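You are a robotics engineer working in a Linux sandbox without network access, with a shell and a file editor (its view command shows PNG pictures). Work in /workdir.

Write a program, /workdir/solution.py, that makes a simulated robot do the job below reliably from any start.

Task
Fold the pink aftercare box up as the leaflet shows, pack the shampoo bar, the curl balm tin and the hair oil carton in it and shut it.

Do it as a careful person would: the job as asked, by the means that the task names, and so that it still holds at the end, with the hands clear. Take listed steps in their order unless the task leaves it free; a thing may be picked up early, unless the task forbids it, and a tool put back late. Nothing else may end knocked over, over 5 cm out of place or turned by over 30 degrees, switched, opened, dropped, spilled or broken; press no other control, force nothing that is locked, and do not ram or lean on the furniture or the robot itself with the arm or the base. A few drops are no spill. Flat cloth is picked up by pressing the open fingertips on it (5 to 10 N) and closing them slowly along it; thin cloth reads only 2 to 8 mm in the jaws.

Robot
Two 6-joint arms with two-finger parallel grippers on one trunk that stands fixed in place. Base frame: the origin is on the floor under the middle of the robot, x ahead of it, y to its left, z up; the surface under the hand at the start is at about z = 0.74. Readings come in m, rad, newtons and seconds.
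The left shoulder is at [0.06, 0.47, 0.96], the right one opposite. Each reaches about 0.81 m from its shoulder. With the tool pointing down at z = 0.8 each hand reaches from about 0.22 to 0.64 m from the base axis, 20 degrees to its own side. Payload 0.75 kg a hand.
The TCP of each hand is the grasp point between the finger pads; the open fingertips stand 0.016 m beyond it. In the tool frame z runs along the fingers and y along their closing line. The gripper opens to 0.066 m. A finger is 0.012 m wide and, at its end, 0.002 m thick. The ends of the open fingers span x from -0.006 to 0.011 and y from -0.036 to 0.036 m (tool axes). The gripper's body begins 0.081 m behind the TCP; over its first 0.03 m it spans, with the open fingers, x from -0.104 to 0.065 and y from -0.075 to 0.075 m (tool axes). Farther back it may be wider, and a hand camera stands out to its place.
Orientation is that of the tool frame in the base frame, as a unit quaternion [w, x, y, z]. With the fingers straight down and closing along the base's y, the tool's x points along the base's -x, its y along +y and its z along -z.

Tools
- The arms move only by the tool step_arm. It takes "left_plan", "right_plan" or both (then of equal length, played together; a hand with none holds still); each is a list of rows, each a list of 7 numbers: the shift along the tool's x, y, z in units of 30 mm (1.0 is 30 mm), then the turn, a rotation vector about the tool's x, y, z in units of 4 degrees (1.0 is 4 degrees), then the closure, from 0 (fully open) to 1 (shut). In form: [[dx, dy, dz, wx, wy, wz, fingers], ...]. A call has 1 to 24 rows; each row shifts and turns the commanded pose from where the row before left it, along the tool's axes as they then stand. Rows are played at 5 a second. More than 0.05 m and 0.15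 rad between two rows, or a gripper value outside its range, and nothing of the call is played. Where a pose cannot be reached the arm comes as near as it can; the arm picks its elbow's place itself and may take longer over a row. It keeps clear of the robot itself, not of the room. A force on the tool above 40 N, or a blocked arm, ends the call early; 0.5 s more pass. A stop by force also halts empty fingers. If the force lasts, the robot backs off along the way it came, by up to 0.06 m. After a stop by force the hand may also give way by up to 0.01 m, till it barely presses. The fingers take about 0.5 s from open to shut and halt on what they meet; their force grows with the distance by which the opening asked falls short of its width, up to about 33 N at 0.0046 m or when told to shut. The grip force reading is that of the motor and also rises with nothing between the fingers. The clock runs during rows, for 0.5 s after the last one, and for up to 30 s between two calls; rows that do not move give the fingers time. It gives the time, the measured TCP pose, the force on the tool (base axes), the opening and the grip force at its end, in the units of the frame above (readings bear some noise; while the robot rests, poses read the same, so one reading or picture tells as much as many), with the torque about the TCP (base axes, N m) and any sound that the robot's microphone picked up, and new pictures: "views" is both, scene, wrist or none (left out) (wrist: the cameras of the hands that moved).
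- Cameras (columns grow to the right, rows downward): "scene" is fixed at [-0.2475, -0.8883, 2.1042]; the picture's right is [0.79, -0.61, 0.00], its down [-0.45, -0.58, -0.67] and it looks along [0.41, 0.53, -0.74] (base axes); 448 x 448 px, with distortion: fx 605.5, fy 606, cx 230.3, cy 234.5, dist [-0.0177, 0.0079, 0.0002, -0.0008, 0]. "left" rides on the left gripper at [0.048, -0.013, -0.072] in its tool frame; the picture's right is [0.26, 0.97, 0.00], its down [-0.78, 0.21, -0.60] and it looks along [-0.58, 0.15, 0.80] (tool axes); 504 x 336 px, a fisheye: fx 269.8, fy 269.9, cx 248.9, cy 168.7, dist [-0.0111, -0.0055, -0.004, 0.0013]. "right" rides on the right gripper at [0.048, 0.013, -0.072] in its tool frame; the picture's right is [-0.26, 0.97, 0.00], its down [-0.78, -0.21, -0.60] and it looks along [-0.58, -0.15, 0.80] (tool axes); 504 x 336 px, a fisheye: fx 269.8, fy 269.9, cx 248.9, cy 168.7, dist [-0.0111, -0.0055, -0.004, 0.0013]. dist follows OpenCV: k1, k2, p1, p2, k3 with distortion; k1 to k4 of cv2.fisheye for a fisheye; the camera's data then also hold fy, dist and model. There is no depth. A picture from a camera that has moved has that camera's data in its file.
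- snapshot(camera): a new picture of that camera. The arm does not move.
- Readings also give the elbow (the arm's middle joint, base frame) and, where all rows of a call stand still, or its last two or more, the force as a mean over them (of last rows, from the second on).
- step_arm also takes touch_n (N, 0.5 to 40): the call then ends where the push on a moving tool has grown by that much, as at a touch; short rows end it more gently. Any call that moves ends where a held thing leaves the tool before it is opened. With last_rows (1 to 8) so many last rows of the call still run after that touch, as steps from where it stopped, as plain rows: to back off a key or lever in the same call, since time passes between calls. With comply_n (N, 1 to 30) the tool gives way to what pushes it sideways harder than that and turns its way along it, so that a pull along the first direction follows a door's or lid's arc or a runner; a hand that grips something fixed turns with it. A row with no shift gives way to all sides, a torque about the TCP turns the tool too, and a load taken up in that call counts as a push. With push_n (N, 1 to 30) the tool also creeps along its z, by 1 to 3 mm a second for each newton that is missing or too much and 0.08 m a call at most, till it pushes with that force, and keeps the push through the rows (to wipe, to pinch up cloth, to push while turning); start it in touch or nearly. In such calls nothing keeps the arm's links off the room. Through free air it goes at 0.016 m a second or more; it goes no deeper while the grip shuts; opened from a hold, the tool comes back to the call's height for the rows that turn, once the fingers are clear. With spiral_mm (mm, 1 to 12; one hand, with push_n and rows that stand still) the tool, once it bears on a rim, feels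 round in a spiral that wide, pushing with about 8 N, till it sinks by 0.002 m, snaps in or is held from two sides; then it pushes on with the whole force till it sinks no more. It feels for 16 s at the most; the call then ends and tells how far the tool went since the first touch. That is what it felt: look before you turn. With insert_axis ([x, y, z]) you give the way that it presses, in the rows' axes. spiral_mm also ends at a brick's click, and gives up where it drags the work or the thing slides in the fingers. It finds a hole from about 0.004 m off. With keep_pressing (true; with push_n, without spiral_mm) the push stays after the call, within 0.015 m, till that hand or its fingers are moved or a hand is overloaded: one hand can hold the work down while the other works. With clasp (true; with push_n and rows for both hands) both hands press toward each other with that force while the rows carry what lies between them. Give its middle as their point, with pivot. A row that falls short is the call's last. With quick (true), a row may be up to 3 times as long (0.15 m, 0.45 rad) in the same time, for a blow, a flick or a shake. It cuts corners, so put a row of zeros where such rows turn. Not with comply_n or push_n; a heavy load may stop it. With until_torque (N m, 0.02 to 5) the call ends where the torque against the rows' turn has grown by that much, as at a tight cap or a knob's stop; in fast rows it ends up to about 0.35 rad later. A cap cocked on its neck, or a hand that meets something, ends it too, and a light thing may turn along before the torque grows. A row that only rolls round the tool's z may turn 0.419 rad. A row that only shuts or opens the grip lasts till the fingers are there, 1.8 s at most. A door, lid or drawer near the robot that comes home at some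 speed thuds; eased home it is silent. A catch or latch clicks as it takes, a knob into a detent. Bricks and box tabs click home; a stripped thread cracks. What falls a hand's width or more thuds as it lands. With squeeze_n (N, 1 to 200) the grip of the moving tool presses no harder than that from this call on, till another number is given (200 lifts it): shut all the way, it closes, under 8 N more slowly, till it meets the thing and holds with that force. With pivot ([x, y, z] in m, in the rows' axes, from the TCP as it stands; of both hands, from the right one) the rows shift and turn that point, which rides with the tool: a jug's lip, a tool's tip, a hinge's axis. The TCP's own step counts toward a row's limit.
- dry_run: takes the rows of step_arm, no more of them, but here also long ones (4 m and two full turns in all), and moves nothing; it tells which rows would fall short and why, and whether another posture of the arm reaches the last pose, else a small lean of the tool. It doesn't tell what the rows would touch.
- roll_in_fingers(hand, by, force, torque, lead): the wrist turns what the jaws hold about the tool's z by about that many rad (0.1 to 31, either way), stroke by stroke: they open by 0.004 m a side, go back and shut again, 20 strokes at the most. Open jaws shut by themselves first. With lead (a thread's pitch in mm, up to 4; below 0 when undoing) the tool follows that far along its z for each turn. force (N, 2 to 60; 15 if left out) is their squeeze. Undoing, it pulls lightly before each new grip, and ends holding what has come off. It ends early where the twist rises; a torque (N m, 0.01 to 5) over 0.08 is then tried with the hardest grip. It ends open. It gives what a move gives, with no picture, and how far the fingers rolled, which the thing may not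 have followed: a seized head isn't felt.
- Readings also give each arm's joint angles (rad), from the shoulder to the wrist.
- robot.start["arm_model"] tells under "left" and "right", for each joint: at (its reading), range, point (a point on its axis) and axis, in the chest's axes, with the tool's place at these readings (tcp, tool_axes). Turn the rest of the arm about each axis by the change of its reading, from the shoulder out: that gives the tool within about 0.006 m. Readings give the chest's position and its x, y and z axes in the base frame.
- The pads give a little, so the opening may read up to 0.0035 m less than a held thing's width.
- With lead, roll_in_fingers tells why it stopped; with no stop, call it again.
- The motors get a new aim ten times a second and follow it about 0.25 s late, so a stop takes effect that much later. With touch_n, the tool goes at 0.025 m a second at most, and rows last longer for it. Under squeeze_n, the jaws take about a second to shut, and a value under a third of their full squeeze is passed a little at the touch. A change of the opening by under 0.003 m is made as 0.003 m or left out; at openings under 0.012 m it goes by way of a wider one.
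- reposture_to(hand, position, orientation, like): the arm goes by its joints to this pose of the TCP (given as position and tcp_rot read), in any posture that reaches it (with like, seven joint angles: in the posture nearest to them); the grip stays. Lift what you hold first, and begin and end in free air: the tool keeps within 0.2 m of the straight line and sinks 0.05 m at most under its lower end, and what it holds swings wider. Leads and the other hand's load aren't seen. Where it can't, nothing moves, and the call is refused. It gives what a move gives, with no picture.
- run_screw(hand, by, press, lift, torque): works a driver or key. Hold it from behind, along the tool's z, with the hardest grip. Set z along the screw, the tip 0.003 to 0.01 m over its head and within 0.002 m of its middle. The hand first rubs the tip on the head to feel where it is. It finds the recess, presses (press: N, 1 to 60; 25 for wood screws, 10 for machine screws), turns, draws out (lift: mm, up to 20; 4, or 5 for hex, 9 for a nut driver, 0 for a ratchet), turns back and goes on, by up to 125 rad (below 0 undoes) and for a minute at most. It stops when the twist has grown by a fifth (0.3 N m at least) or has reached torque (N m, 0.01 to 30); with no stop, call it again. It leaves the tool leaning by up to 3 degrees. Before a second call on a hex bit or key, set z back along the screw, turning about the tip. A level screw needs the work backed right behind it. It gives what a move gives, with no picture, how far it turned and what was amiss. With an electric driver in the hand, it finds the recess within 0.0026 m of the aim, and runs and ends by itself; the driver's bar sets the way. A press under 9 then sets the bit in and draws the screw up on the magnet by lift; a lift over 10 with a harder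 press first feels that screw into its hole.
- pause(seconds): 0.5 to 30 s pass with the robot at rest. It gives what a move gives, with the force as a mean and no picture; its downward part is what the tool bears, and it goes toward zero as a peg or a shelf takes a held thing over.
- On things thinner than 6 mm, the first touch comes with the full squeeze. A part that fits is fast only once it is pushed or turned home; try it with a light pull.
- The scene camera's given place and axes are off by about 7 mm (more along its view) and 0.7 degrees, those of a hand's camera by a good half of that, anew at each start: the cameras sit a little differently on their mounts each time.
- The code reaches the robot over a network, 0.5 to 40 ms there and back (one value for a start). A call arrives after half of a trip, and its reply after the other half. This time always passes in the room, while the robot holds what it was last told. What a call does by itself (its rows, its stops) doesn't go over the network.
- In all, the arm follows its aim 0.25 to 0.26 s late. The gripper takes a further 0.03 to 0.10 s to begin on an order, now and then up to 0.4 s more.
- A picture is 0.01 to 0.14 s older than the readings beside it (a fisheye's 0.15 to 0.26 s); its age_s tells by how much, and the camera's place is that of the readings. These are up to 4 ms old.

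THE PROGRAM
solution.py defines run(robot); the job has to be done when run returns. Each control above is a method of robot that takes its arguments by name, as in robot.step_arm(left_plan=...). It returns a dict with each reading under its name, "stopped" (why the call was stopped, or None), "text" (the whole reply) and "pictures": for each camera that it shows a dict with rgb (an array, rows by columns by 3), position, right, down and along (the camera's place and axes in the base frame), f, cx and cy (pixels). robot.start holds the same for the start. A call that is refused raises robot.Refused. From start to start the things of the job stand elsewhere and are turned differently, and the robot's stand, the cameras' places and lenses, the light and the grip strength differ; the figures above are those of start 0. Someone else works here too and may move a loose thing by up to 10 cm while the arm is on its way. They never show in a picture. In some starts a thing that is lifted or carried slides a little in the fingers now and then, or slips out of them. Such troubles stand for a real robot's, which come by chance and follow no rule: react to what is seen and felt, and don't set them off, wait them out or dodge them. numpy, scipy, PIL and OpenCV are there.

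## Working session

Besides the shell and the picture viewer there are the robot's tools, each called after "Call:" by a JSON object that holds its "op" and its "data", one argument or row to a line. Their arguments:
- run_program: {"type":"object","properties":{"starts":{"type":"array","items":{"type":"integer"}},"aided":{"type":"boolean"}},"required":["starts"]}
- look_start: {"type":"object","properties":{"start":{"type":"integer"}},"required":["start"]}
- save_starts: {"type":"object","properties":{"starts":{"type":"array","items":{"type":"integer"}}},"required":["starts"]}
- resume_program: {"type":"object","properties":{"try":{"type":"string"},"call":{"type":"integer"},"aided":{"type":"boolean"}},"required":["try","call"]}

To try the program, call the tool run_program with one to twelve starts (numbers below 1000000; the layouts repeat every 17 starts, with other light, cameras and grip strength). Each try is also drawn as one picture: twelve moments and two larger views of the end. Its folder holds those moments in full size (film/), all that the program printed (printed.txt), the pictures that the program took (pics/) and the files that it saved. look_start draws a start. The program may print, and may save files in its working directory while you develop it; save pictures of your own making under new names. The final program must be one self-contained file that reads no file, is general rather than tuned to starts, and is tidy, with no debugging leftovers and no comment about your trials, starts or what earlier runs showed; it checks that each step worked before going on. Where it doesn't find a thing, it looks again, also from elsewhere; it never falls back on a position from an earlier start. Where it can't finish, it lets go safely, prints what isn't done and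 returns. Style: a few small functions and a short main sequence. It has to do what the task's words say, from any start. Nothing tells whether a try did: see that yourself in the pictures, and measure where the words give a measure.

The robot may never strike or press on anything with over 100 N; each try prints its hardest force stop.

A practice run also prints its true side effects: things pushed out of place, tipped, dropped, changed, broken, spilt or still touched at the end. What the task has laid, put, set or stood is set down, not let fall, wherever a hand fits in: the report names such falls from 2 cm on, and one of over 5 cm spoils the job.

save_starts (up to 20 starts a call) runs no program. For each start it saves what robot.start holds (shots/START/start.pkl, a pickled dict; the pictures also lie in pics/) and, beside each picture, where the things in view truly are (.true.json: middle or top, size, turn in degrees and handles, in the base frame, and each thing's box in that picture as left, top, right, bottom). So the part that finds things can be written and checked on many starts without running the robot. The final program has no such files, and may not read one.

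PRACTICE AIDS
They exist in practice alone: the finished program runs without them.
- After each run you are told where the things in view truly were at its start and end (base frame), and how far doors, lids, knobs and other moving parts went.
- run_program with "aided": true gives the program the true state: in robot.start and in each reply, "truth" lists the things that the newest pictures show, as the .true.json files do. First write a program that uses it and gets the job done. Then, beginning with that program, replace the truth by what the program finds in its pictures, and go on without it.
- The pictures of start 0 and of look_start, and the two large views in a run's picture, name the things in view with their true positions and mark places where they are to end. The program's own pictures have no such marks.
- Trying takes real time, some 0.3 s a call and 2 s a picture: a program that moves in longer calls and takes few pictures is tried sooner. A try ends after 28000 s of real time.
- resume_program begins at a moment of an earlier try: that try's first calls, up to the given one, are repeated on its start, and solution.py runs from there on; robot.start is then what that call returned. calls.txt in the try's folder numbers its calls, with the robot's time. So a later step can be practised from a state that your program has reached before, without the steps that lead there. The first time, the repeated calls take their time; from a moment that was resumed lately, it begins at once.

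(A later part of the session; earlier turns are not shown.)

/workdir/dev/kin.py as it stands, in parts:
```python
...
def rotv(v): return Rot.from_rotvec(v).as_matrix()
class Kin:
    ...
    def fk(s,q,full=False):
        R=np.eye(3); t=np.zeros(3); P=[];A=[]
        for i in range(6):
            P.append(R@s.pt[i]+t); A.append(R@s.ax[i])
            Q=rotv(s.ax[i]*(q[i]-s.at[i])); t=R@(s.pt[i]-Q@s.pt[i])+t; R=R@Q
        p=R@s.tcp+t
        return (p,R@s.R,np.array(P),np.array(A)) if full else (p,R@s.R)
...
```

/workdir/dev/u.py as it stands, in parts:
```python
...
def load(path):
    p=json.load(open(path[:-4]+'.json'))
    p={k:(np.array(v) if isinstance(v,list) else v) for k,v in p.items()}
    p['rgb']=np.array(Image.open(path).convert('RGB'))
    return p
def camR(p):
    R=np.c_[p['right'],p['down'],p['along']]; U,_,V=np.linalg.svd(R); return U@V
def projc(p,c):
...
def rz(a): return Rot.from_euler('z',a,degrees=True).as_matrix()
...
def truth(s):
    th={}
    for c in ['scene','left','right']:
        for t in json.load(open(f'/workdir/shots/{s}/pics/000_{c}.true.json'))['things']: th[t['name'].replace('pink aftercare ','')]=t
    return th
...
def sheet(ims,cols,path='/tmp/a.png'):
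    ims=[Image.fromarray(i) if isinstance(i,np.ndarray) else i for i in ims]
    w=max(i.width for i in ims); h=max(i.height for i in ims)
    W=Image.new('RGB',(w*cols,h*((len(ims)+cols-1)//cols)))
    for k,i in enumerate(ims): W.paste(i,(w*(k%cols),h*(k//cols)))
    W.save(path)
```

View /tmp/a.png

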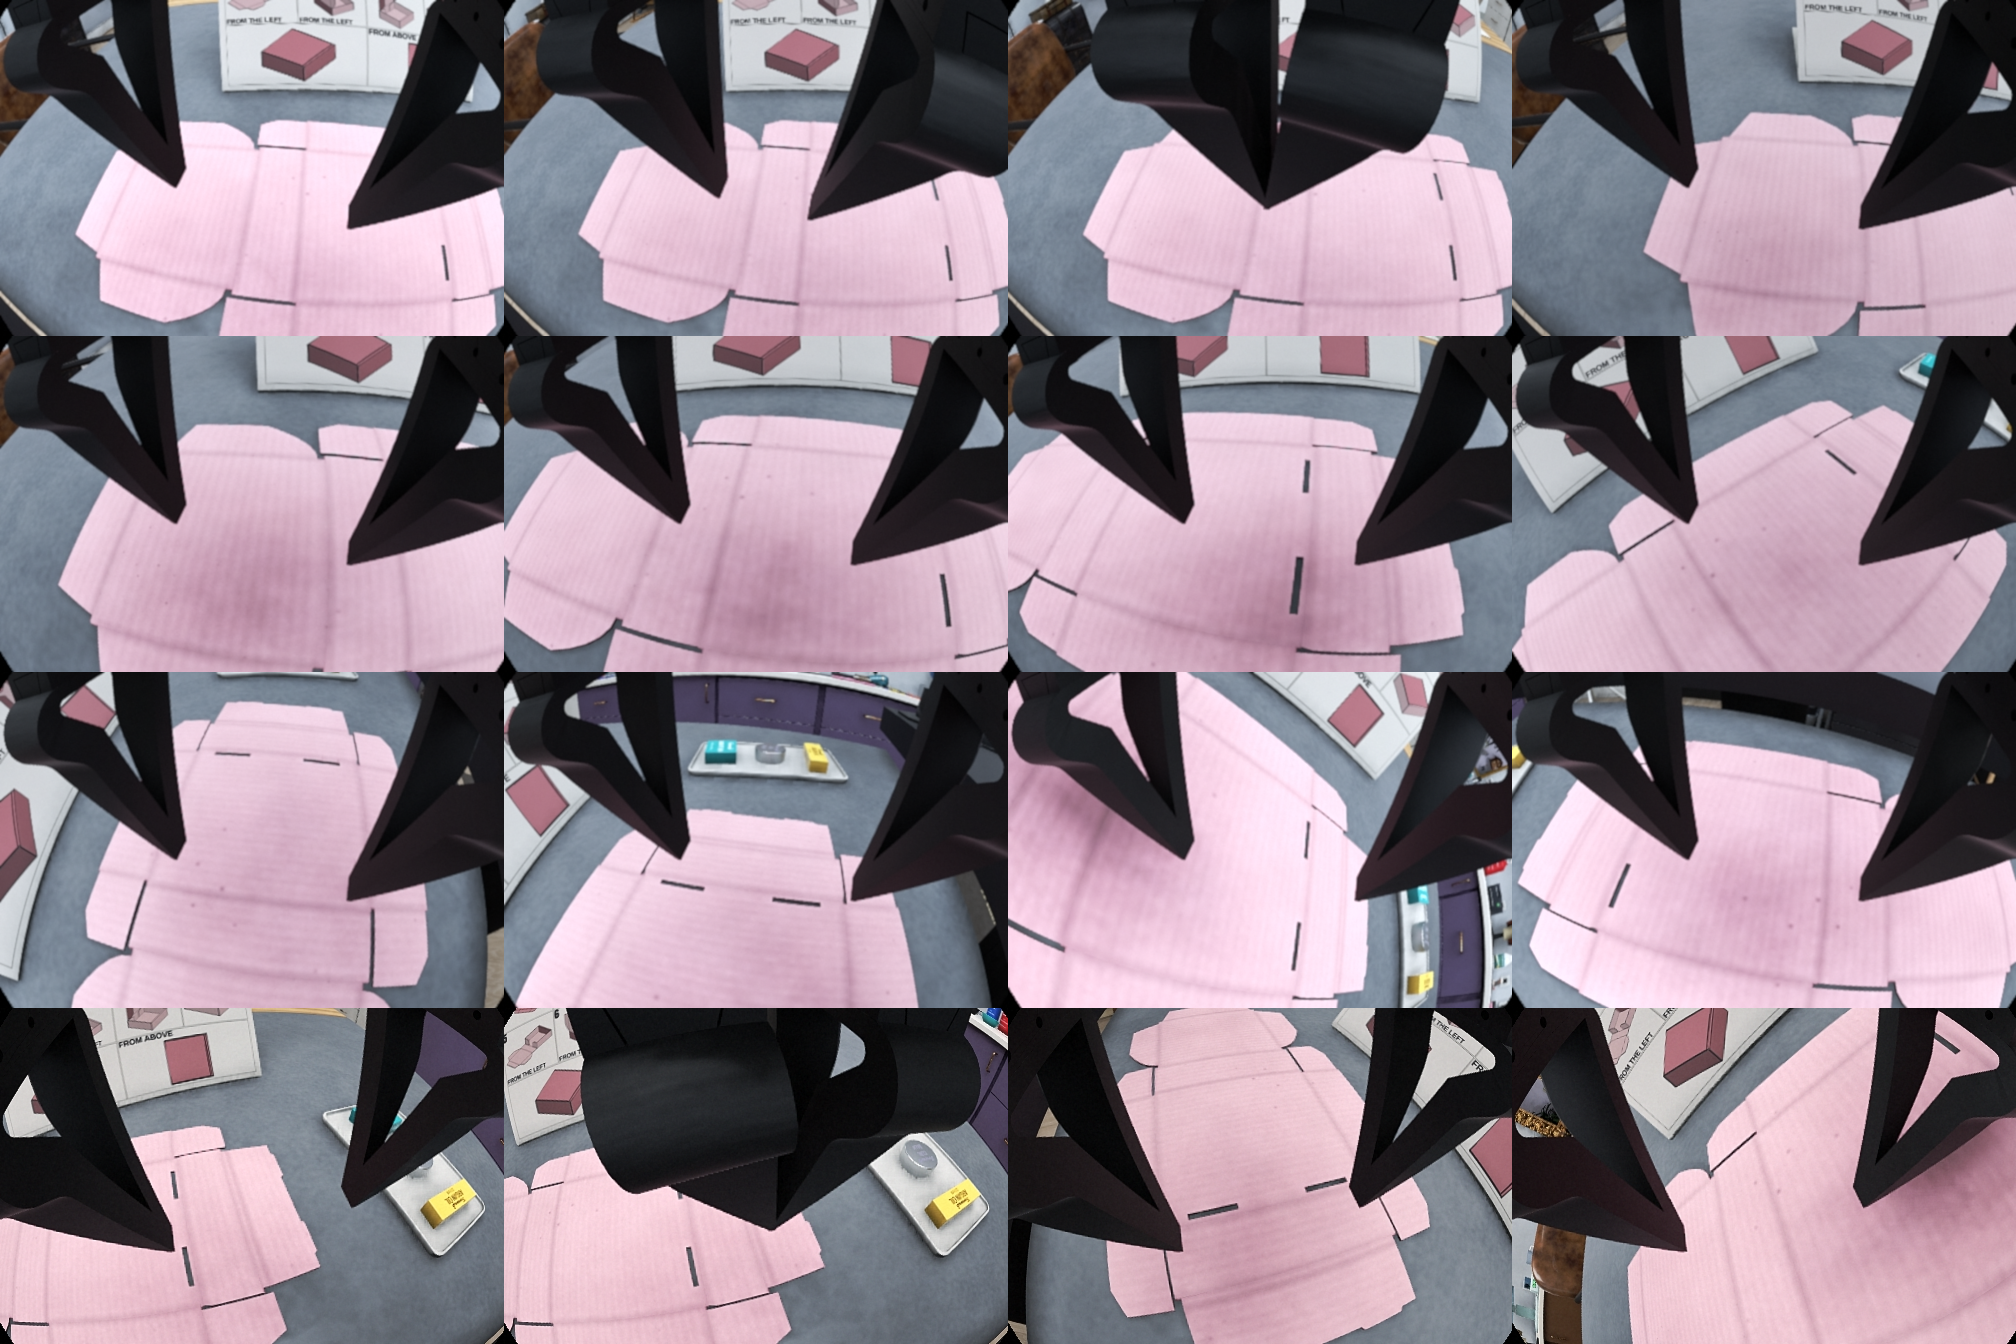

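```bash
cd /workdir/dev; cat > flatfit.py <<'EOF'
from u import *
from scipy.optimize import least_squares
# half outline (x>=0), counter-clockwise, mm
HALF=np.array([(0,-177),(27,-177),(28,-181),(61,-181),(62,-177),(76,-177),(76,-133),(80,-133),(80,-76),(84,-76),(84,-133),(118,-133),(129,-115),(129,-73),(131,-73),(131,73),(129,73),(129,110),(118,128),(84,128),(84,76),(80,76),(80,126),(77,126),(77,130),(92,136),(105,151),(116,177),(116,247),(77,262),(77,269),(70,269),(60,309),(0,309)],float)
def outline(H): return np.r_[H,H[::-1][1:-1]*[-1,1]]
def samples(H,step=3):
    O=outline(H); P=[];N=[];I=[]
    for i in range(len(O)):
        a,b=O[i],O[(i+1)%len(O)]; L=np.linalg.norm(b-a)
        if L<10: continue
        d=(b-a)/L
        for t in np.arange(3,L-2,step): P.append(a+d*t); N.append([d[1],-d[0]]); I.append((i,t/L))
    return np.array(P)/1000,np.array(N),np.array(I)
def feat(rgb):
    f=rgb.astype(np.float32); return f[...,0],f[...,0]-f[...,1]
def samp(im,uv): return cv2.remap(im,uv[...,0].astype(np.float32),uv[...,1].astype(np.float32),cv2.INTER_LINEAR,borderMode=cv2.BORDER_REPLICATE)
def fit(p,R,t,H=HALF,ranges=(30,20,12,6,3,3)):
    # R,t: camera in box frame (z=0 table)
    P,N,I=samples(H); red,pk=feat(p['rgb'])
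    dark=cv2.dilate(cv2.morphologyEx((red<50).astype(np.uint8),cv2.MORPH_OPEN,np.ones((5,5))),np.ones((7,7))).astype(np.float32)
    for rg in ranges:
        facing=((t[:2]-P)*N).sum(1)>0
        X=np.c_[P,np.where(facing,0,.003)]
        uv=projc(p,(X-t)@R); tg=projc(p,(X+np.c_[-N[:,1],N[:,0],0*N[:,0]]*1e-4-t)@R)-uv
        n=np.c_[-tg[:,1],tg[:,0]]; n/=np.linalg.norm(n,axis=1)[:,None]
        o=projc(p,(X+np.c_[N,0*N[:,0]]*1e-4-t)@R)-uv; n*=np.sign((o*n).sum(1))[:,None]
        s=np.arange(-rg-2,rg+2.1,.5); G=uv[:,None]+s[None,:,None]*n[:,None]
        v=samp(red,G); k=samp(pk,G); dk=samp(dark,G)
        g=(v[:,:-4]-v[:,4:])*(k[:,:-4]>15)*(dk[:,2:-2]<.1); j=g[:,1:-1].argmax(1)+1; r=np.arange(len(j))
        a,b,c=g[r,j-1],g[r,j],g[r,j+1]; off=s[j+2]+.5*np.clip(.5*(a-c)/np.minimum(a-2*b+c,-1e-6),-1,1)
        ok=(b>30)&(uv[:,0]>3)&(uv[:,0]<500)&(uv[:,1]>3)&(uv[:,1]<332)&(samp(dark,uv[:,None])[:,0]<.1)
        m=uv+off[:,None]*n
        def res(x): return ((projc(p,(X[ok]-t-x[:3])@(Rot.from_rotvec(x[3:]).as_matrix()@R))-m[ok])*n[ok]).sum(1)
        so=least_squares(res,np.zeros(6),loss='cauchy',f_scale=max(.5,rg/6),x_scale=[.2]*3+[1]*3)
        t=t+so.x[:3]; R=Rot.from_rotvec(so.x[3:]).as_matrix()@R
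    return R,t,np.median(np.abs(so.fun)),ok.sum()
def rect(p,R,t,res=.0005,z=.003):
    xs=np.arange(.15,-.15,-res); ys=np.arange(.33,-.2,-res); X,Y=np.meshgrid(xs,ys,indexing='ij')
    uv=projc(p,(np.stack([X,Y,0*X+z],-1)-t)@R).astype(np.float32)
    return cv2.remap(p['rgb'],uv[...,0],uv[...,1],cv2.INTER_CUBIC)
def boxpose(s):
    th=truth(s); c=np.array(th['box']['centre']); A=[];B=[]
    loc={'box lid':(0,.1971),'box inner wall':(0,-.1567),'box back wall':(0,.1012),'box front wall':(0,-.1013),'box left side':(-.1063,0),'box right side':(.1063,0),'box':(0,0),'box left back ear':(-.106,.1005),'box right back ear':(.106,.1005),'box left front ear':(-.106,-.1028),'box right front ear':(.106,-.1028)}
    for k,v in loc.items():
        if k in th: A.append(v);B.append(th[k]['centre'][:2])
    A=np.array(A);B=np.array(B); a=A-A.mean(0);b=B-B.mean(0)
    yaw=np.degrees(np.arctan2((a[:,0]*b[:,1]-a[:,1]*b[:,0]).sum(),(a*b).sum())); 
    return rz(yaw),np.r_[B.mean(0)-rz(yaw)[:2,:2]@A.mean(0),.74]
if __name__=='__main__':
    out={}
    for s in (7,1):
        L=pickle.load(open(f'../runs/003_start{s}/log.pkl','rb')); Rb,tb=boxpose(s); out[s]=[]; ims=[]
        for h,pc,Rc,g,r in L:
            if not r.get('pictures') or g>0: continue
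            p=r['pictures'][h]; R0=camR(p); t0=p['position']
            R,t,e,n=fit(p,Rb.T@R0,Rb.T@(t0-tb))
            Rw=Rb@R; tw=Rb@t+tb; dR=Rw@R0.T; tcp=np.array(r[h+'_position'])
            print(s,h[0],tcp.round(2),'dtcp',(1000*(dR@(tcp-t0)+tw-tcp)).round(1),'drot',np.degrees(Rot.from_matrix(dR).as_rotvec()).round(1),round(e,2),n)
            out[s].append((h,r,Rw,tw,e)); ims.append(rect(p,R,t))
        A=np.array(ims).astype(np.float32); A[A[...,0]<50]=np.nan
        M=np.nan_to_num(np.nanmedian(A,0)).astype(np.uint8); Image.fromarray(M).save(f'/tmp/flat{s}.png')
    pickle.dump(out,open('/tmp/cal.pkl','wb'))
EOF
python3 flatfit.py 2>&1 | grep -v Warn; python3 -c "
from flatfit import *
im=np.array(Image.open('/tmp/flat7.png').resize((2120,1200),Image.LANCZOS))
O=outline(HALF); uv=np.c_[(330-O[:,1])*4,(150-O[:,0])*4]+.5
cv2.polylines(im,[np.round(uv*8).astype(np.int32)],True,(0,255,0),1,cv2.LINE_AA,3)
Image.fromarray(im).save('/tmp/a.png')"
```

```text
7 l [0.3  0.15 0.9 ] dtcp [ 2.8  5.2 -3.6] drot [ 4.  -1.6 -0.9] 0.51 327
7 l [0.3  0.1  0.95] dtcp [ 2.5  5.  -5.6] drot [ 4.1 -2.3 -0.1] 0.34 376
7 l [0.3  0.25 0.88] dtcp [ 2.8  8.8 -1.5] drot [ 3.  -0.1 -1.7] 0.35 201
7 l [0.33 0.22 0.82] dtcp [-2.7  7.4 -4.3] drot [ 3.6 -1.7 -2.7] 0.32 171
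7 l [0.33 0.1  0.82] dtcp [ 0.4  5.9 -5.8] drot [ 3.8 -2.1 -1.5] 0.39 260
7 l [ 0.33 -0.    0.82] dtcp [ 0.4  6.5 -6.1] drot [ 3.7 -2.7 -0.5] 0.38 290
7 l [0.36 0.1  0.84] dtcp [-2.   5.  -4.5] drot [ 4.2 -3.  -0.7] 0.33 285
7 l [0.36 0.15 0.84] dtcp [ 7.3  6.7 -6.5] drot [ 3.5 -1.  -1.4] 0.6 338
7 l [0.36 0.05 0.85] dtcp [ 2.2  4.2 -8.2] drot [ 4.4 -0.6 -0.9] 0.46 216
7 l [0.36 0.05 0.84] dtcp [ -9.1   0.1 -13.4] drot [ 3.6 -0.9 -2.2] 0.29 203
7 l [0.36 0.1  0.82] dtcp [-14.6  -7.4 -10.5] drot [ 1.9  0.2 -3.8] 0.34 217
7 l [0.42 0.1  0.84] dtcp [ 6.9 -1.4 -5.3] drot [ 4.3 -1.2 -0.9] 0.46 269
7 l [0.33 0.1  0.81] dtcp [ 4.2  2.1 -4.5] drot [ 4.5 -2.5 -0.3] 0.32 257
7 l [0.33 0.1  0.82] dtcp [ 0.2  6.5 -5.9] drot [ 3.7 -2.2 -1.5] 0.54 250
7 l [0.33 0.1  0.84] dtcp [-1.5  3.9 -7.3] drot [ 3.7 -2.3 -1.5] 0.82 272
7 r [ 0.3  -0.05  0.9 ] dtcp [  7.2  -2.7 -15. ] drot [-1.6 -3.2  3.6] 0.36 230
7 r [ 0.3  -0.05  0.82] dtcp [  9.2  -0.9 -14.7] drot [-2.4 -3.3  4.4] 0.28 204
7 r [ 0.36 -0.05  0.85] dtcp [-4.6  7.2 -9. ] drot [-4.2 -4.   2.4] 0.44 267
7 r [ 0.36 -0.05  0.85] dtcp [  2.9   2.9 -10.8] drot [-3.2 -1.5  3.4] 0.5 365
7 r [ 0.36 -0.    0.83] dtcp [ -4.1   4.9 -10.6] drot [-3.3 -2.2  3.6] 0.55 370
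7 r [0.36 0.05 0.85] dtcp [ -1.4   3.3 -13.2] drot [-2.4 -3.4  4.5] 0.23 186
7 r [0.36 0.1  0.82] dtcp [-9.3  3.2 -7.5] drot [-2.7 -2.6  4.2] 0.12 170
7 r [0.36 0.1  0.84] dtcp [ 1.3  7.6 -9.1] drot [-3.8 -2.9  3.1] 0.34 261
7 r [ 0.3  -0.05  0.81] dtcp [  9.8  -0.4 -14. ] drot [-2.4 -3.   4.4] 0.35 212
1 l [0.3  0.15 0.9 ] dtcp [ 3.2 -2.6 -2.2] drot [-1.3  0.6  0.5] 0.5 289
1 l [0.3  0.1  0.95] dtcp [ 2.4 -4.4 -3.2] drot [-1.   0.7  0.3] 0.43 353
1 l [0.3  0.25 0.88] dtcp [ 2.6  2.8 -3.3] drot [-3.   0.2  0.2] 0.41 129
1 l [0.33 0.22 0.82] dtcp [-4.   3.2 -4.2] drot [-2.3 -2.3 -0.7] 0.24 156
1 l [0.33 0.1  0.82] dtcp [ 0.3 -6.1 -3.7] drot [-0.5 -0.8  1.2] 0.23 180
1 l [0.33 0.   0.82] dtcp [ 2.9 -1.8 -3.7] drot [-1.2  0.3  0.2] 0.34 256
1 l [0.36 0.1  0.84] dtcp [-5.9 -8.1 -2.6] drot [-1.  -2.   0.6] 0.31 260
1 l [0.36 0.15 0.84] dtcp [-1.6 -6.5 -3.2] drot [-1.7 -0.1  0.6] 0.42 339
1 l [0.36 0.05 0.85] dtcp [ 19.2 -12.2  13.7] drot [ 2.7  2.2 -2.5] 0.26 121
1 l [0.36 0.05 0.84] dtcp [ 1.5 -0.4 -4. ] drot [-0.8 -2.9  0.9] 0.3 198
1 l [0.36 0.1  0.82] dtcp [-1.9  7.1  5.2] drot [ 1.3 -1.4  2.9] 0.14 172
1 l [0.42 0.1  0.84] dtcp [-4.4 -1.3 -5.1] drot [-2.6  1.   0.3] 0.38 317
1 l [0.33 0.1  0.82] dtcp [ 0.9 -6.1 -2.5] drot [-1.5  0.2  0.7] 0.49 307
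1 l [0.33 0.1  0.82] dtcp [-0.2 -6.  -4.8] drot [-0.3 -1.1  1.2] 0.27 178
1 l [0.33 0.1  0.84] dtcp [ 3.4 -0.6 -5. ] drot [-0.7  1.4  0.8] 0.44 244
1 r [ 0.3  -0.05  0.9 ] dtcp [10.8 -5.1 -0.6] drot [1.6 4.  0.4] 0.52 227
1 r [ 0.3  -0.05  0.82] dtcp [ 7.9 -4.4 -2.1] drot [1.1 3.2 0. ] 0.56 211
1 r [ 0.36 -0.05  0.85] dtcp [ 1.8  1.  -7.4] drot [1.2 0.8 0.1] 0.32 284
1 r [ 0.36 -0.05  0.85] dtcp [ 2.3  4.5 -7.4] drot [ 0.9  2.1 -0. ] 0.72 373
1 r [ 0.36 -0.    0.83] dtcp [ 1.5 -2.4 -3.6] drot [ 1.4 -0.3  0.1] 0.48 279
1 r [0.36 0.05 0.85] dtcp [ 8.9 -9.1 -8.5] drot [ 2.2 -0.6  0.7] 0.17 193
1 r [0.36 0.1  0.82] dtcp [10.4 -8.3 -1.6] drot [ 1.   0.1 -0.5] 0.18 166
1 r [0.36 0.09 0.83] dtcp [ 6.8  0.7 -0.4] drot [-0.9  1.3 -1. ] 0.47 197
1 r [ 0.3  -0.05  0.81] dtcp [ 7.3 -3.9 -2.4] drot [0.9 3.1 0. ] 0.47 236
```

View /tmp/a.png

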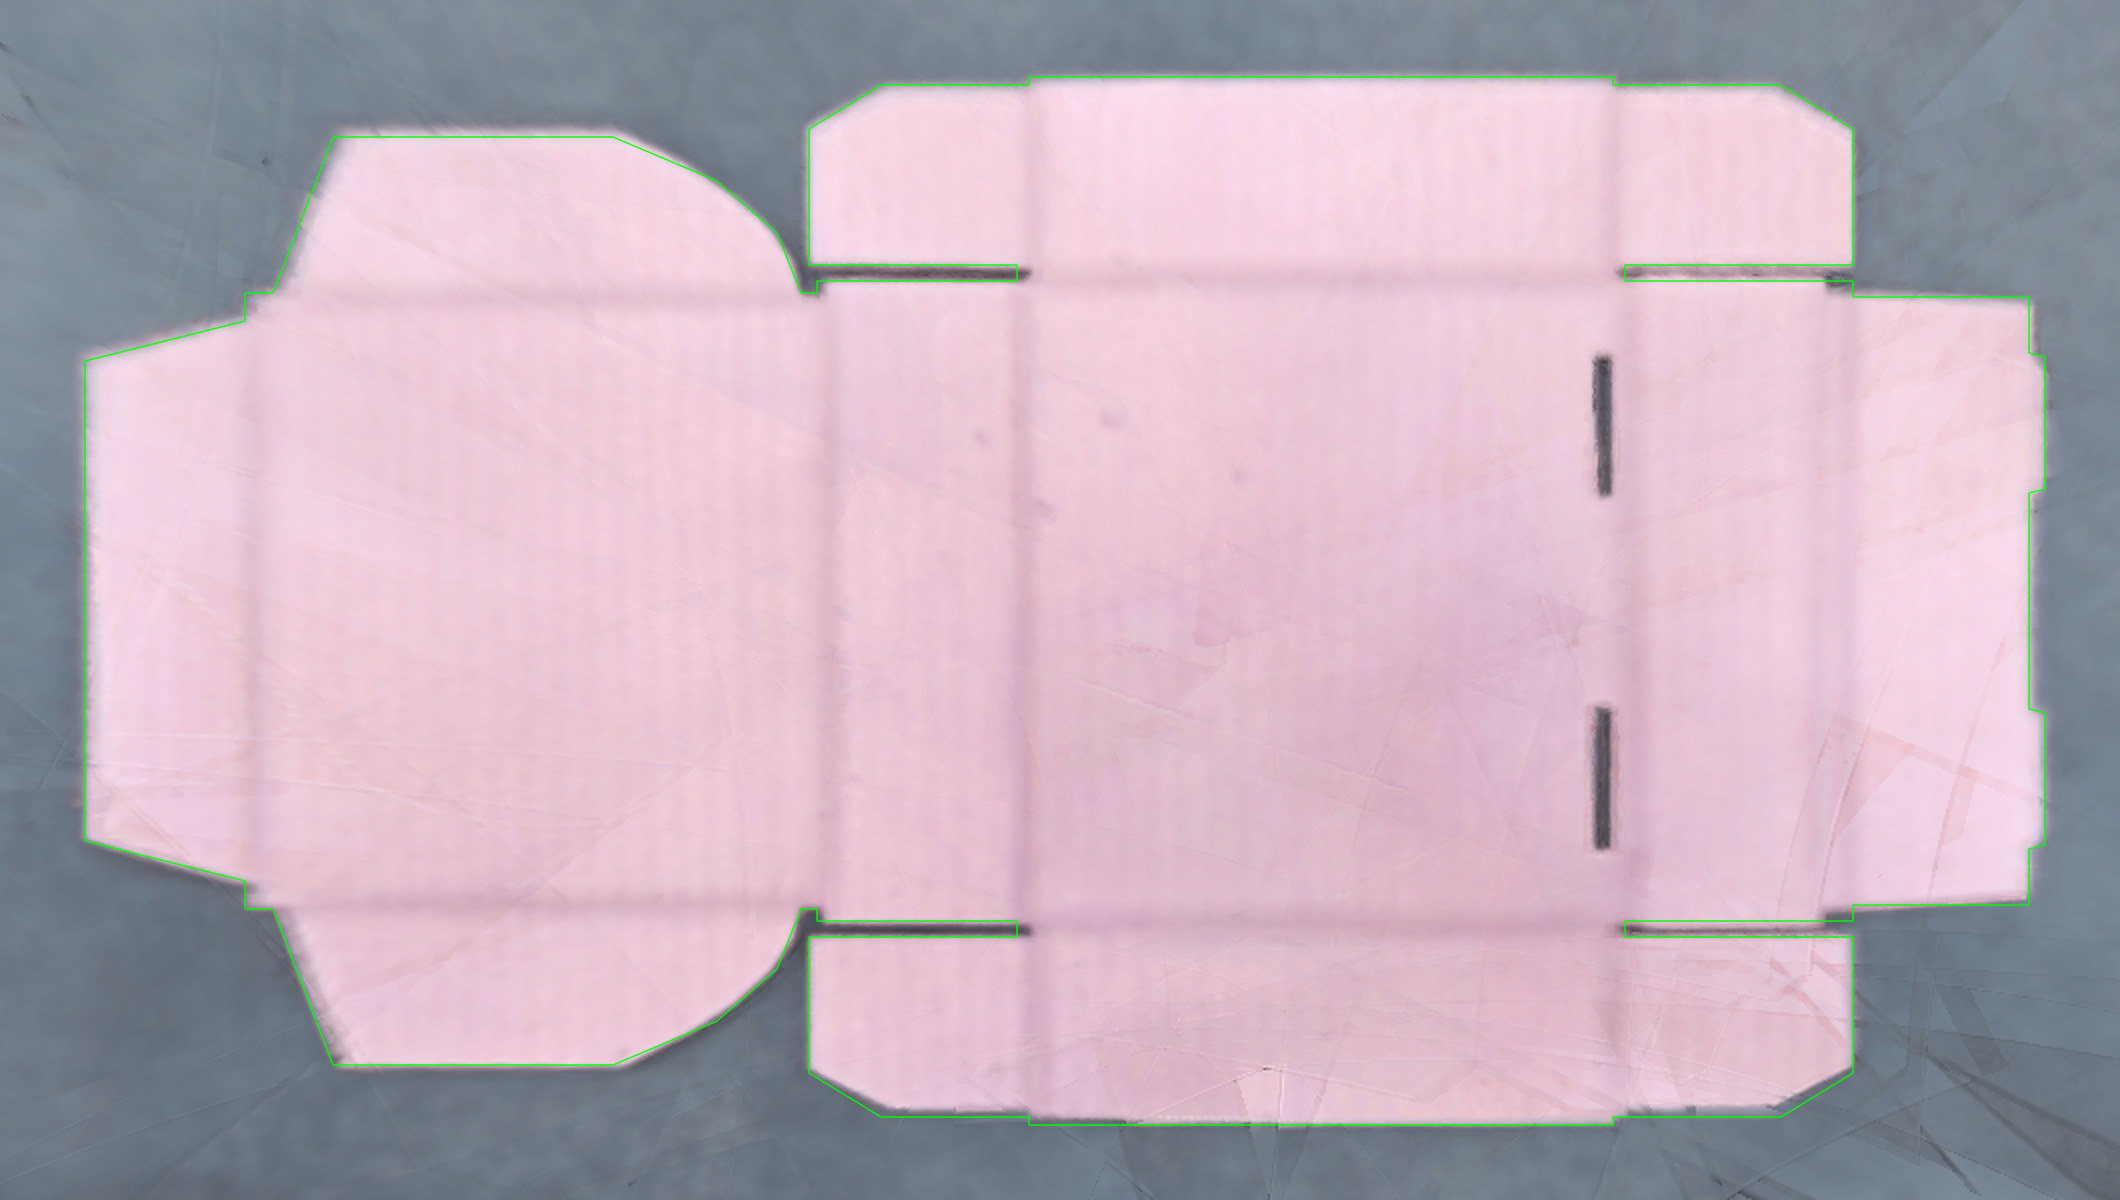

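```bash
cd /workdir/dev; cat > bundle.py <<'EOF'
from flatfit import *
from scipy.sparse import lil_matrix
cal=pickle.load(open('/tmp/cal.pkl','rb'))
# free edges: each its own line (two end offsets along normal)
E=[((0,-177),(26,-177)),((29,-181),(59,-181)),((62,-177),(75,-177)),((75,-177),(77,-133)),((84,-133),(117,-133)),((117,-133),(128,-115)),((128.5,-115),(128.5,-74)),((131,-73),(131,73)),((128.5,74),(128.5,110)),((128.5,110),(118,128)),((118,128),(84,128)),((84,128),(84,74)),((80.5,76),(80.5,124)),((84,-74),(84,-132)),((80.5,-125),(80.5,-76)),((77,130),(92,136)),((92,136),(105,151)),((105,151),(117,175)),((117,177),(117,246)),((117,246),(77,260)),((70,268),(60,309)),((60,309),(0,309)),((61,-68.3),(26.5,-68.3)),((26.5,-72.7),(61,-72.7)),]
E=np.array(E,float)/1000
E[-2:]=E[-2:,::-1]; E[-2:]=E[-2:,::-1]
CRE=np.array([((-70,76.5),(70,76.5)),((-70,-76.5),(70,-76.5)),((-70,125.7),(70,125.7)),((81.5,-65),(81.5,65)),((-81.5,-65),(-81.5,65)),((77,135),(77,255)),((-77,135),(-77,255)),((-60,268.6),(60,268.6))])/1000
views=[]
for s in cal:
    Rb,tb=boxpose(s)
    for h,r,Rw,tw,e in cal[s]: views.append([r['pictures'][h],Rb.T@Rw,Rb.T@(tw-tb),2*(s==1)+(h=='right')])
off=np.zeros((len(E),2)); glob_=np.zeros(4*4+1)
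D=E[:,1]-E[:,0]; Ln=np.linalg.norm(D,axis=1); Nn=np.c_[D[:,1],-D[:,0]]/Ln[:,None]
Nn[-2]=[0,-1];Nn[-1]=[0,1]
S=np.array([(i,t/Ln[i],m) for i in range(len(E)) for t in np.arange(.003,Ln[i]-.002,.003) for m in (1,-1)])
def pts(off,S,t,th):
    i=S[:,0].astype(int); a=S[:,1:2]; P=E[i,0]+a*D[i]+Nn[i]*(off[i,0:1]*(1-a)+off[i,1:2]*a); m=np.c_[S[:,2],np.ones(len(S))]
    P=P*m;N=Nn[i]*m; facing=((t[:2]-P)*N).sum(1)>0
    return np.c_[P,np.where(facing,.003-th,.003)],N
CP=np.array([np.r_[a+(b-a)*t,.003] for a,b in CRE for t in np.linspace(0,1,12)]); CN=np.array([[(b-a)[1],-(b-a)[0]]/np.linalg.norm(b-a) for a,b in CRE for t in range(12)])
def cam(p,g,k):
    q=dict(p); q['f']=p['f']*(1+g[4*k]); q['fy']=p['fy']*(1+g[4*k]); q['cx']=p['cx']+g[4*k+1]*100; q['cy']=p['cy']+g[4*k+2]*100; return q
def normal(p,X,N,R,t):
    uv=projc(p,(X-t)@R); tg=projc(p,(X+np.c_[-N[:,1],N[:,0],0*N[:,0]]*1e-4-t)@R)-uv
    n=np.c_[-tg[:,1],tg[:,0]]; n/=np.linalg.norm(n,axis=1)[:,None]
    o=projc(p,(X+np.c_[N,0*N[:,0]]*1e-4-t)@R)-uv; return uv,n*np.sign((o*n).sum(1))[:,None]
for it,rg in enumerate((5,4,3,2)):
    M=[]
    for p,R,t,k in views:
        q=cam(p,glob_,k); red,pk=feat(p['rgb'])
        dark=cv2.dilate(cv2.morphologyEx((red<50).astype(np.uint8),cv2.MORPH_OPEN,np.ones((5,5))),np.ones((9,9))).astype(np.float32)
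        X,N=pts(off,S,t,.003+glob_[-1]); uv,n=normal(q,X,N,R,t)
        s=np.arange(-rg-2,rg+2.1,.5); G=uv[:,None]+s[None,:,None]*n[:,None]; v=samp(red,G)
        g=(v[:,:-4]-v[:,4:]); j=g[:,1:-1].argmax(1)+1; r=np.arange(len(j)); a,b,c=g[r,j-1],g[r,j],g[r,j+1]; o=s[j+2]+.5*np.clip(.5*(a-c)/np.minimum(a-2*b+c,-1e-6),-1,1)
        ins=lambda uv:(uv[:,0]>5)&(uv[:,0]<498)&(uv[:,1]>5)&(uv[:,1]<330)&(samp(dark,uv[:,None])[:,0]<.1)
        ok=(b>40)&ins(uv)
        uc,nc=normal(q,CP,CN,R,t); w=np.linspace(-.006,.006,25); gr=cv2.GaussianBlur(p['rgb'][...,1].astype(np.float32),(0,0),1)
        v=sum(samp(gr,projc(q,(CP[:,None]+np.c_[CN,0*CN[:,0]][:,None]*w[None,:,None]+np.c_[-CN[:,1],CN[:,0],0*CN[:,0]][:,None]*d-t)@R)) for d in (-.003,0,.003))/3
        v=v-np.linspace(v[:,0],v[:,-1],25).T; dd=np.maximum(-v-(-v).max(1,keepdims=True)*.5,0); oc=(dd*w).sum(1)/(dd.sum(1)+1e-9)
        okc=ins(uc)&((-v).max(1)>8)&((-v).max(1)<50); mc=projc(q,(CP+np.c_[CN,0*oc]*oc[:,None]-t)@R)
        M.append((S[ok],(uv+o[:,None]*n)[ok],n[ok],CP[okc],mc[okc],nc[okc]))
    nv=len(views); n0=off.size+len(glob_)
    def res(x,parts=False):
        o=x[:off.size].reshape(-1,2); g=x[off.size:n0]; out=[]
        for i,((p,R,t,k),(s,m,n,C,mc,nc)) in enumerate(zip(views,M)):
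            d=x[n0+6*i:n0+6*i+6]; R2=Rot.from_rotvec(d[3:]).as_matrix()@R; q=cam(p,g,k)
            out.append(np.r_[((projc(q,(pts(o,s,t,.003+g[-1])[0]-t-d[:3])@R2)-m)*n).sum(1)+g[4*k+3]*100, .7*((projc(q,(C-t-d[:3])@R2)-mc)*nc).sum(1), d*10])
        return out if parts else np.concatenate(out+[x[:n0]*30])
    x0=np.r_[off.ravel(),glob_,np.zeros(6*nv)]; ln=[len(a) for a in res(x0,True)]; sp=lil_matrix((sum(ln)+n0,len(x0))); sp[:,:n0]=1; c=np.r_[0,np.cumsum(ln)]
    for i in range(nv): sp[c[i]:c[i+1],n0+6*i:n0+6*i+6]=1
    x=x0
    from scipy.optimize._numdiff import approx_derivative,group_columns
    for _ in range(4):
        f=res(x); Jm=approx_derivative(res,x,'2-point',abs_step=1e-6,f0=f,sparsity=sp).toarray(); w=1/(1+(f/.6)**2)
        x=x-np.linalg.solve(Jm.T@(Jm*w[:,None]),Jm.T@(w*f))
    off=x[:off.size].reshape(-1,2); glob_=x[off.size:n0]
    for i,v in enumerate(views): d=x[n0+6*i:n0+6*i+6]; v[1]=Rot.from_rotvec(d[3:]).as_matrix()@v[1]; v[2]=v[2]+d[:3]
    print(np.median(np.abs(res(x))),glob_)
for i in range(len(E)): print(((E[i]+Nn[i]*off[i][:,None])*1000).round(1).tolist())
k=0
for s in cal:
    Rb,tb=boxpose(s)
    for j,(h,r,Rw,tw,e) in enumerate(cal[s]):
        cal[s][j]=(h,r,Rb@views[k][1],Rb@views[k][2]+tb,e); k+=1
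pickle.dump(cal,open('/tmp/cal2.pkl','wb'))
EOF
time python3 bundle.py
```

```text
1.6186295455174 [ 0.0047  0.0051  0.0117 -0.0022  0.0031  0.0051  0.0189 -0.0029  0.0046  0.0092  0.0122 -0.0024  0.0055  0.0063  0.0226 -0.0022 -0.0029]
0.2108604076985631 [ 0.0055  0.003   0.0126 -0.002   0.0042  0.0024  0.0211 -0.0025  0.0049  0.0055  0.0114 -0.0021  0.0061  0.0042  0.023  -0.0019 -0.003 ]
0.12454578057208322 [ 0.0055  0.0029  0.0129 -0.0019  0.0044  0.0024  0.0214 -0.0025  0.0051  0.0059  0.0119 -0.0021  0.0064  0.0044  0.0233 -0.0019 -0.003 ]
0.11851497222195251 [ 0.0056  0.003   0.0129 -0.0019  0.0044  0.0025  0.0215 -0.0025  0.0051  0.0059  0.0118 -0.0021  0.0064  0.0041  0.0235 -0.0019 -0.003 ]
[[0.0, -179.1], [26.0, -179.1]]
[[29.0, -182.2], [59.0, -182.1]]
[[62.0, -179.1], [75.0, -179.0]]
[[76.0, -177.0], [78.7, -133.1]]
[[84.0, -133.0], [117.0, -133.0]]
[[118.1, -133.7], [127.6, -114.8]]
[[128.6, -115.0], [128.5, -74.0]]
[[130.6, -73.0], [131.0, 73.0]]
[[128.9, 74.0], [129.2, 110.0]]
[[128.9, 110.2], [119.6, 128.9]]
[[118.0, 130.2], [84.0, 130.3]]
[[84.6, 128.0], [84.5, 74.0]]
[[81.8, 76.0], [81.9, 124.0]]
[[84.5, -74.0], [84.6, -132.0]]
[[82.8, -125.0], [82.7, -76.0]]
[[76.6, 131.1], [91.9, 136.3]]
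[[91.3, 136.6], [104.8, 151.2]]
[[104.5, 151.2], [117.6, 174.7]]
[[118.4, 177.0], [118.4, 246.0]]
[[117.3, 246.9], [77.9, 262.5]]
[[72.8, 268.7], [61.0, 309.2]]
[[60.0, 309.8], [0.0, 309.8]]
[[61.0, -67.8], [26.5, -67.8]]
[[26.5, -71.7], [61.0, -71.7]]
real	0m11.566s
user	0m13.332s
sys	0m0.521s
```

```bash
cd /workdir/dev; cat > errm.py <<'EOF'
from kin import *
from scipy.optimize import least_squares
cal=pickle.load(open('/tmp/cal2.pkl','rb'))
for s in cal:
  for H in ('left','right'):
    k=Kin(H); D=[]
    for h,r,Rw,tw,e in cal[s]:
        if h!=H: continue
        q=np.array(r[h+'_joint angles'])[J]; p=r['pictures'][h]; qq=r[h+'_tcp_rot']; Rt=Rot.from_quat([*qq[1:],qq[0]]).as_matrix(); pt=np.array(r[h+'_position'])
        D.append((q,pt,Rt,Rt.T@camR(p),Rt.T@(p['position']-pt),Rw,tw))
    def res(x,w=.1):
        o=[]
        for q,pt,Rt,Rc,tc,Rw,tw in D:
            p0,R0=k.fk(q); p1,R1=k.fk(q+x[:6]); p=pt+p1-p0+x[12:15]; R=R1@R0.T@Rt
            Rc2=rotv(x[9:12])@Rc; tc2=tc+x[6:9]
            Rtrue=Rw@Rc2.T; ptrue=tw-Rtrue@tc2
            o.append(np.r_[ptrue-p,w*Rot.from_matrix(Rtrue@R.T).as_rotvec()])
        return np.array(o)
    so=least_squares(lambda x:np.r_[res(x).ravel(),x[:6]*.02,x[6:9]*.5,x[9:12]*.2,x[12:]*.1],np.zeros(15),loss='soft_l1',f_scale=.002)
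    x=so.x; print(s,H,'joint',np.degrees(x[:6]).round(1),'cam',(x[6:9]*1e3).round(1),np.degrees(x[9:12]).round(1),'base',(x[12:]*1e3).round(1))
    for d,o in zip(D,res(x,1)): print('   ',d[0].round(1),(o[:3]*1e3).round(1),np.degrees(o[3:]).round(1))
EOF
python3 errm.py; python3 -c "
from u import *
L=pickle.load(open('../runs/003_start7/log.pkl','rb'))
ims=[np.rot90(r['pictures'][h]['rgb'],2) for h,p,R,g,r in L if r.get('pictures')]
c=lambda i,b: Image.fromarray(ims[i]).crop(b).resize((720,540),Image.LANCZOS)
sheet([c(8,(30,230,170,335)),c(0,(130,130,250,220)),c(4,(200,130,320,220)),c(0,(300,160,420,250))],2)
"
```

```text
7 left joint [ 1.   0.4 -0.2 -4.   1.7  1.7] cam [4.4 2.7 0.4] [-0.1 -0.1 -0.1] base [ 3.7 -3.  -0. ]
    [0.9 0.3 1.8 0.  1.1 0.9] [-0.3  0.2  0. ] [-0.  -0.1 -0. ]
    [ 1.   0.3  1.5 -0.   1.3  1. ] [-0.9  0.2 -0.2] [ 0.  -0.1 -0.1]
    [0.7 0.1 2.1 0.  0.9 0.7] [-0.   0.1 -0.1] [-0.  -0.3 -0. ]
    [0.7 0.3 2.  0.  0.8 0.7] [0.2 0.3 0.3] [-0.1 -0.3  0. ]
    [0.9 0.5 1.6 0.  1.  0.9] [ 0.  -0.1 -0.1] [ 0.1 -0.1  0. ]
    [1.  0.8 1.1 0.  1.2 1. ] [-0.1 -0.2 -0.3] [ 0.2 -0.   0.1]
    [0.9 0.6 1.5 0.  1.1 0.1] [ 0.   0.1 -0. ] [ 0.1  0.1 -0. ]
    [ 0.8  0.5  1.7  0.   1.  -0.8] [-0.2  0.   0.4] [0.1 0.  0. ]
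    [ 0.9  0.5  1.6  0.3  0.8 -0.9] [0.  0.1 0.2] [0.3 0.1 0. ]
    [0.8 0.5 1.7 0.6 0.7 0.4] [ 0.3 -0.2 -0.1] [ 0.2 -0.1  0. ]
    [ 0.7  0.5  2.   1.4  0.6 -0.5] [ 1.  -0.2  0. ] [ 0.3 -0.1  0.1]
    [ 0.8  0.7  1.2  0.   1.2 -2.3] [ 0.2 -0.6  0.3] [ 0.3  0.  -0.1]
    [ 0.9  0.6  1.6  0.   1.  -0.6] [-0.   0.4 -0. ] [0.2 0.  0.1]
    [0.9 0.6 1.6 0.  1.  0.9] [-0.  -0.1 -0.2] [ 0.1 -0.1  0. ]
    [0.9 0.5 1.6 0.  1.1 1.7] [-0.2 -0.1 -0.2] [ 0.1 -0.1  0. ]
7 right joint [ 0.8 -0.1  0.4 -3.3  1.1 -1.5] cam [-3.5  1.9  1.4] [ 0.   0.  -0.1] base [ 4.   6.3 -3.5]
    [ 1.1  0.5  1.4 -0.   1.2  1.1] [-0.4 -0.2 -0.1] [ 0.1 -0.1  0. ]
    [ 1.1  0.6  1.5 -0.   1.1  1.1] [ 0.2 -0.3  0.2] [ 0.1 -0.  -0. ]
    [ 1.   0.7  1.3 -0.   1.2  0.2] [0.4 0.  0.1] [ 0.  0. -0.]
    [ 1.   0.7  1.2 -0.   1.2 -0.6] [-0.4 -0.  -0. ] [-0.  -0.2 -0. ]
    [ 0.9  0.7  1.3  0.2  0.9 -0.8] [-0.3  0.3  0.1] [-0.2 -0.2  0. ]
    [0.9 0.7 1.3 0.4 0.8 0.7] [0.2 0.5 0.3] [-0.1  0.  -0. ]
    [1.  0.9 1.3 0.9 0.5 0.3] [ 0.3  0.2 -0. ] [-0.2 -0.  -0. ]
    [ 1.1  0.8  1.1 -0.   0.7  0.1] [-0.1 -0.3 -0.4] [-0.2  0.   0. ]
    [ 1.1  0.7  1.5 -0.   1.1  1.1] [ 0.2 -0.1 -0.3] [ 0.1 -0.1  0. ]
1 left joint [-0.7  0.   0.1  1.6 -1.1 -0.8] cam [-2.8 -0.1  0.5] [-0.4 -0.2  0. ] base [-3.8  1.   0.5]
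    [0.9 0.3 1.8 0.  1.1 0.9] [-0.3  0.5  0. ] [-0.  -0.1 -0.1]
    [1.  0.3 1.5 0.  1.3 1. ] [-0.7 -0.  -0.1] [ 0.1 -0.1 -0.1]
    [0.7 0.1 2.1 0.  1.  0.7] [-0.1 -0.5 -0.1] [ 0.1 -0.   0. ]
    [0.7 0.3 2.  0.  0.8 0.7] [ 0.2 -0.  -0.2] [ 0.  -0.1  0.1]
    [0.9 0.5 1.6 0.  1.  0.9] [-0. -0. -0.] [ 0.1 -0.1 -0. ]
    [1.  0.8 1.1 0.  1.2 1. ] [ 0.2  0.  -0.4] [ 0.2 -0.1 -0. ]
    [0.9 0.6 1.5 0.  1.1 0.1] [ 0.  -0.   0.3] [ 0.1  0.  -0. ]
    [ 0.8  0.5  1.7  0.   1.  -0.8] [-0.1  0.   0.1] [ 0.  -0.1  0.1]
    [ 0.9  0.5  1.6  0.3  0.8 -0.9] [-0.2 -0.4  0. ] [ 0.2 -0.   0. ]
    [0.8 0.5 1.7 0.6 0.7 0.4] [ 0.2 -0.  -0.1] [ 0.2 -0.   0.1]
    [ 0.7  0.5  2.   1.4  0.6 -0.5] [0.9 0.1 0.1] [0.2 0.  0.1]
    [ 0.8  0.7  1.2  0.   1.2 -2.3] [-0.1 -0.   0.5] [-0.   0.  -0.2]
    [ 0.9  0.6  1.6  0.   1.  -0.6] [0.  0.2 0.1] [ 0.  -0.1  0.1]
    [0.9 0.6 1.6 0.  1.  0.9] [-0.2  0.2 -0.1] [ 0.1 -0.1 -0. ]
    [0.9 0.5 1.6 0.  1.1 1.7] [ 0.   0.  -0.1] [ 0.1  0.  -0. ]
1 right joint [-0.6 -0.8  1.1  2.5 -0.1 -1.9] cam [-6.  -2.8  2.2] [-0.1 -0.1  0. ] base [ 5.7 -1.4 -3.5]
    [ 1.1  0.5  1.4 -0.   1.3  1. ] [ 0.2 -0.3  0.4] [ 0.2 -0.1  0. ]
    [ 1.1  0.6  1.5 -0.   1.1  1.1] [-0.1 -0.3  0. ] [ 0.1 -0.1  0. ]
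    [ 1.   0.7  1.3 -0.   1.2  0.2] [-0.1 -0.3 -0.2] [0.1 0.  0. ]
    [ 1.   0.7  1.3 -0.   1.2 -0.6] [-0.3  0.2 -0.3] [ 0. -0.  0.]
    [ 0.9  0.7  1.3  0.3  0.9 -0.8] [-0.1  0.6  0.2] [-0.1  0.   0.1]
    [0.9 0.7 1.3 0.4 0.8 0.7] [ 0.1 -0.   0.3] [-0.1  0.  -0.1]
    [1.  0.8 1.3 0.9 0.5 0.3] [-0.1  0.1 -0. ] [-0.1  0.1 -0. ]
    [ 1.1  0.9  1.1 -0.   0.7  0.1] [ 0.4  0.2 -0.3] [-0.1  0.1  0.1]
    [ 1.1  0.7  1.5 -0.   1.1  1. ] [-0.  -0.3 -0. ] [ 0.2 -0.1  0. ]
```

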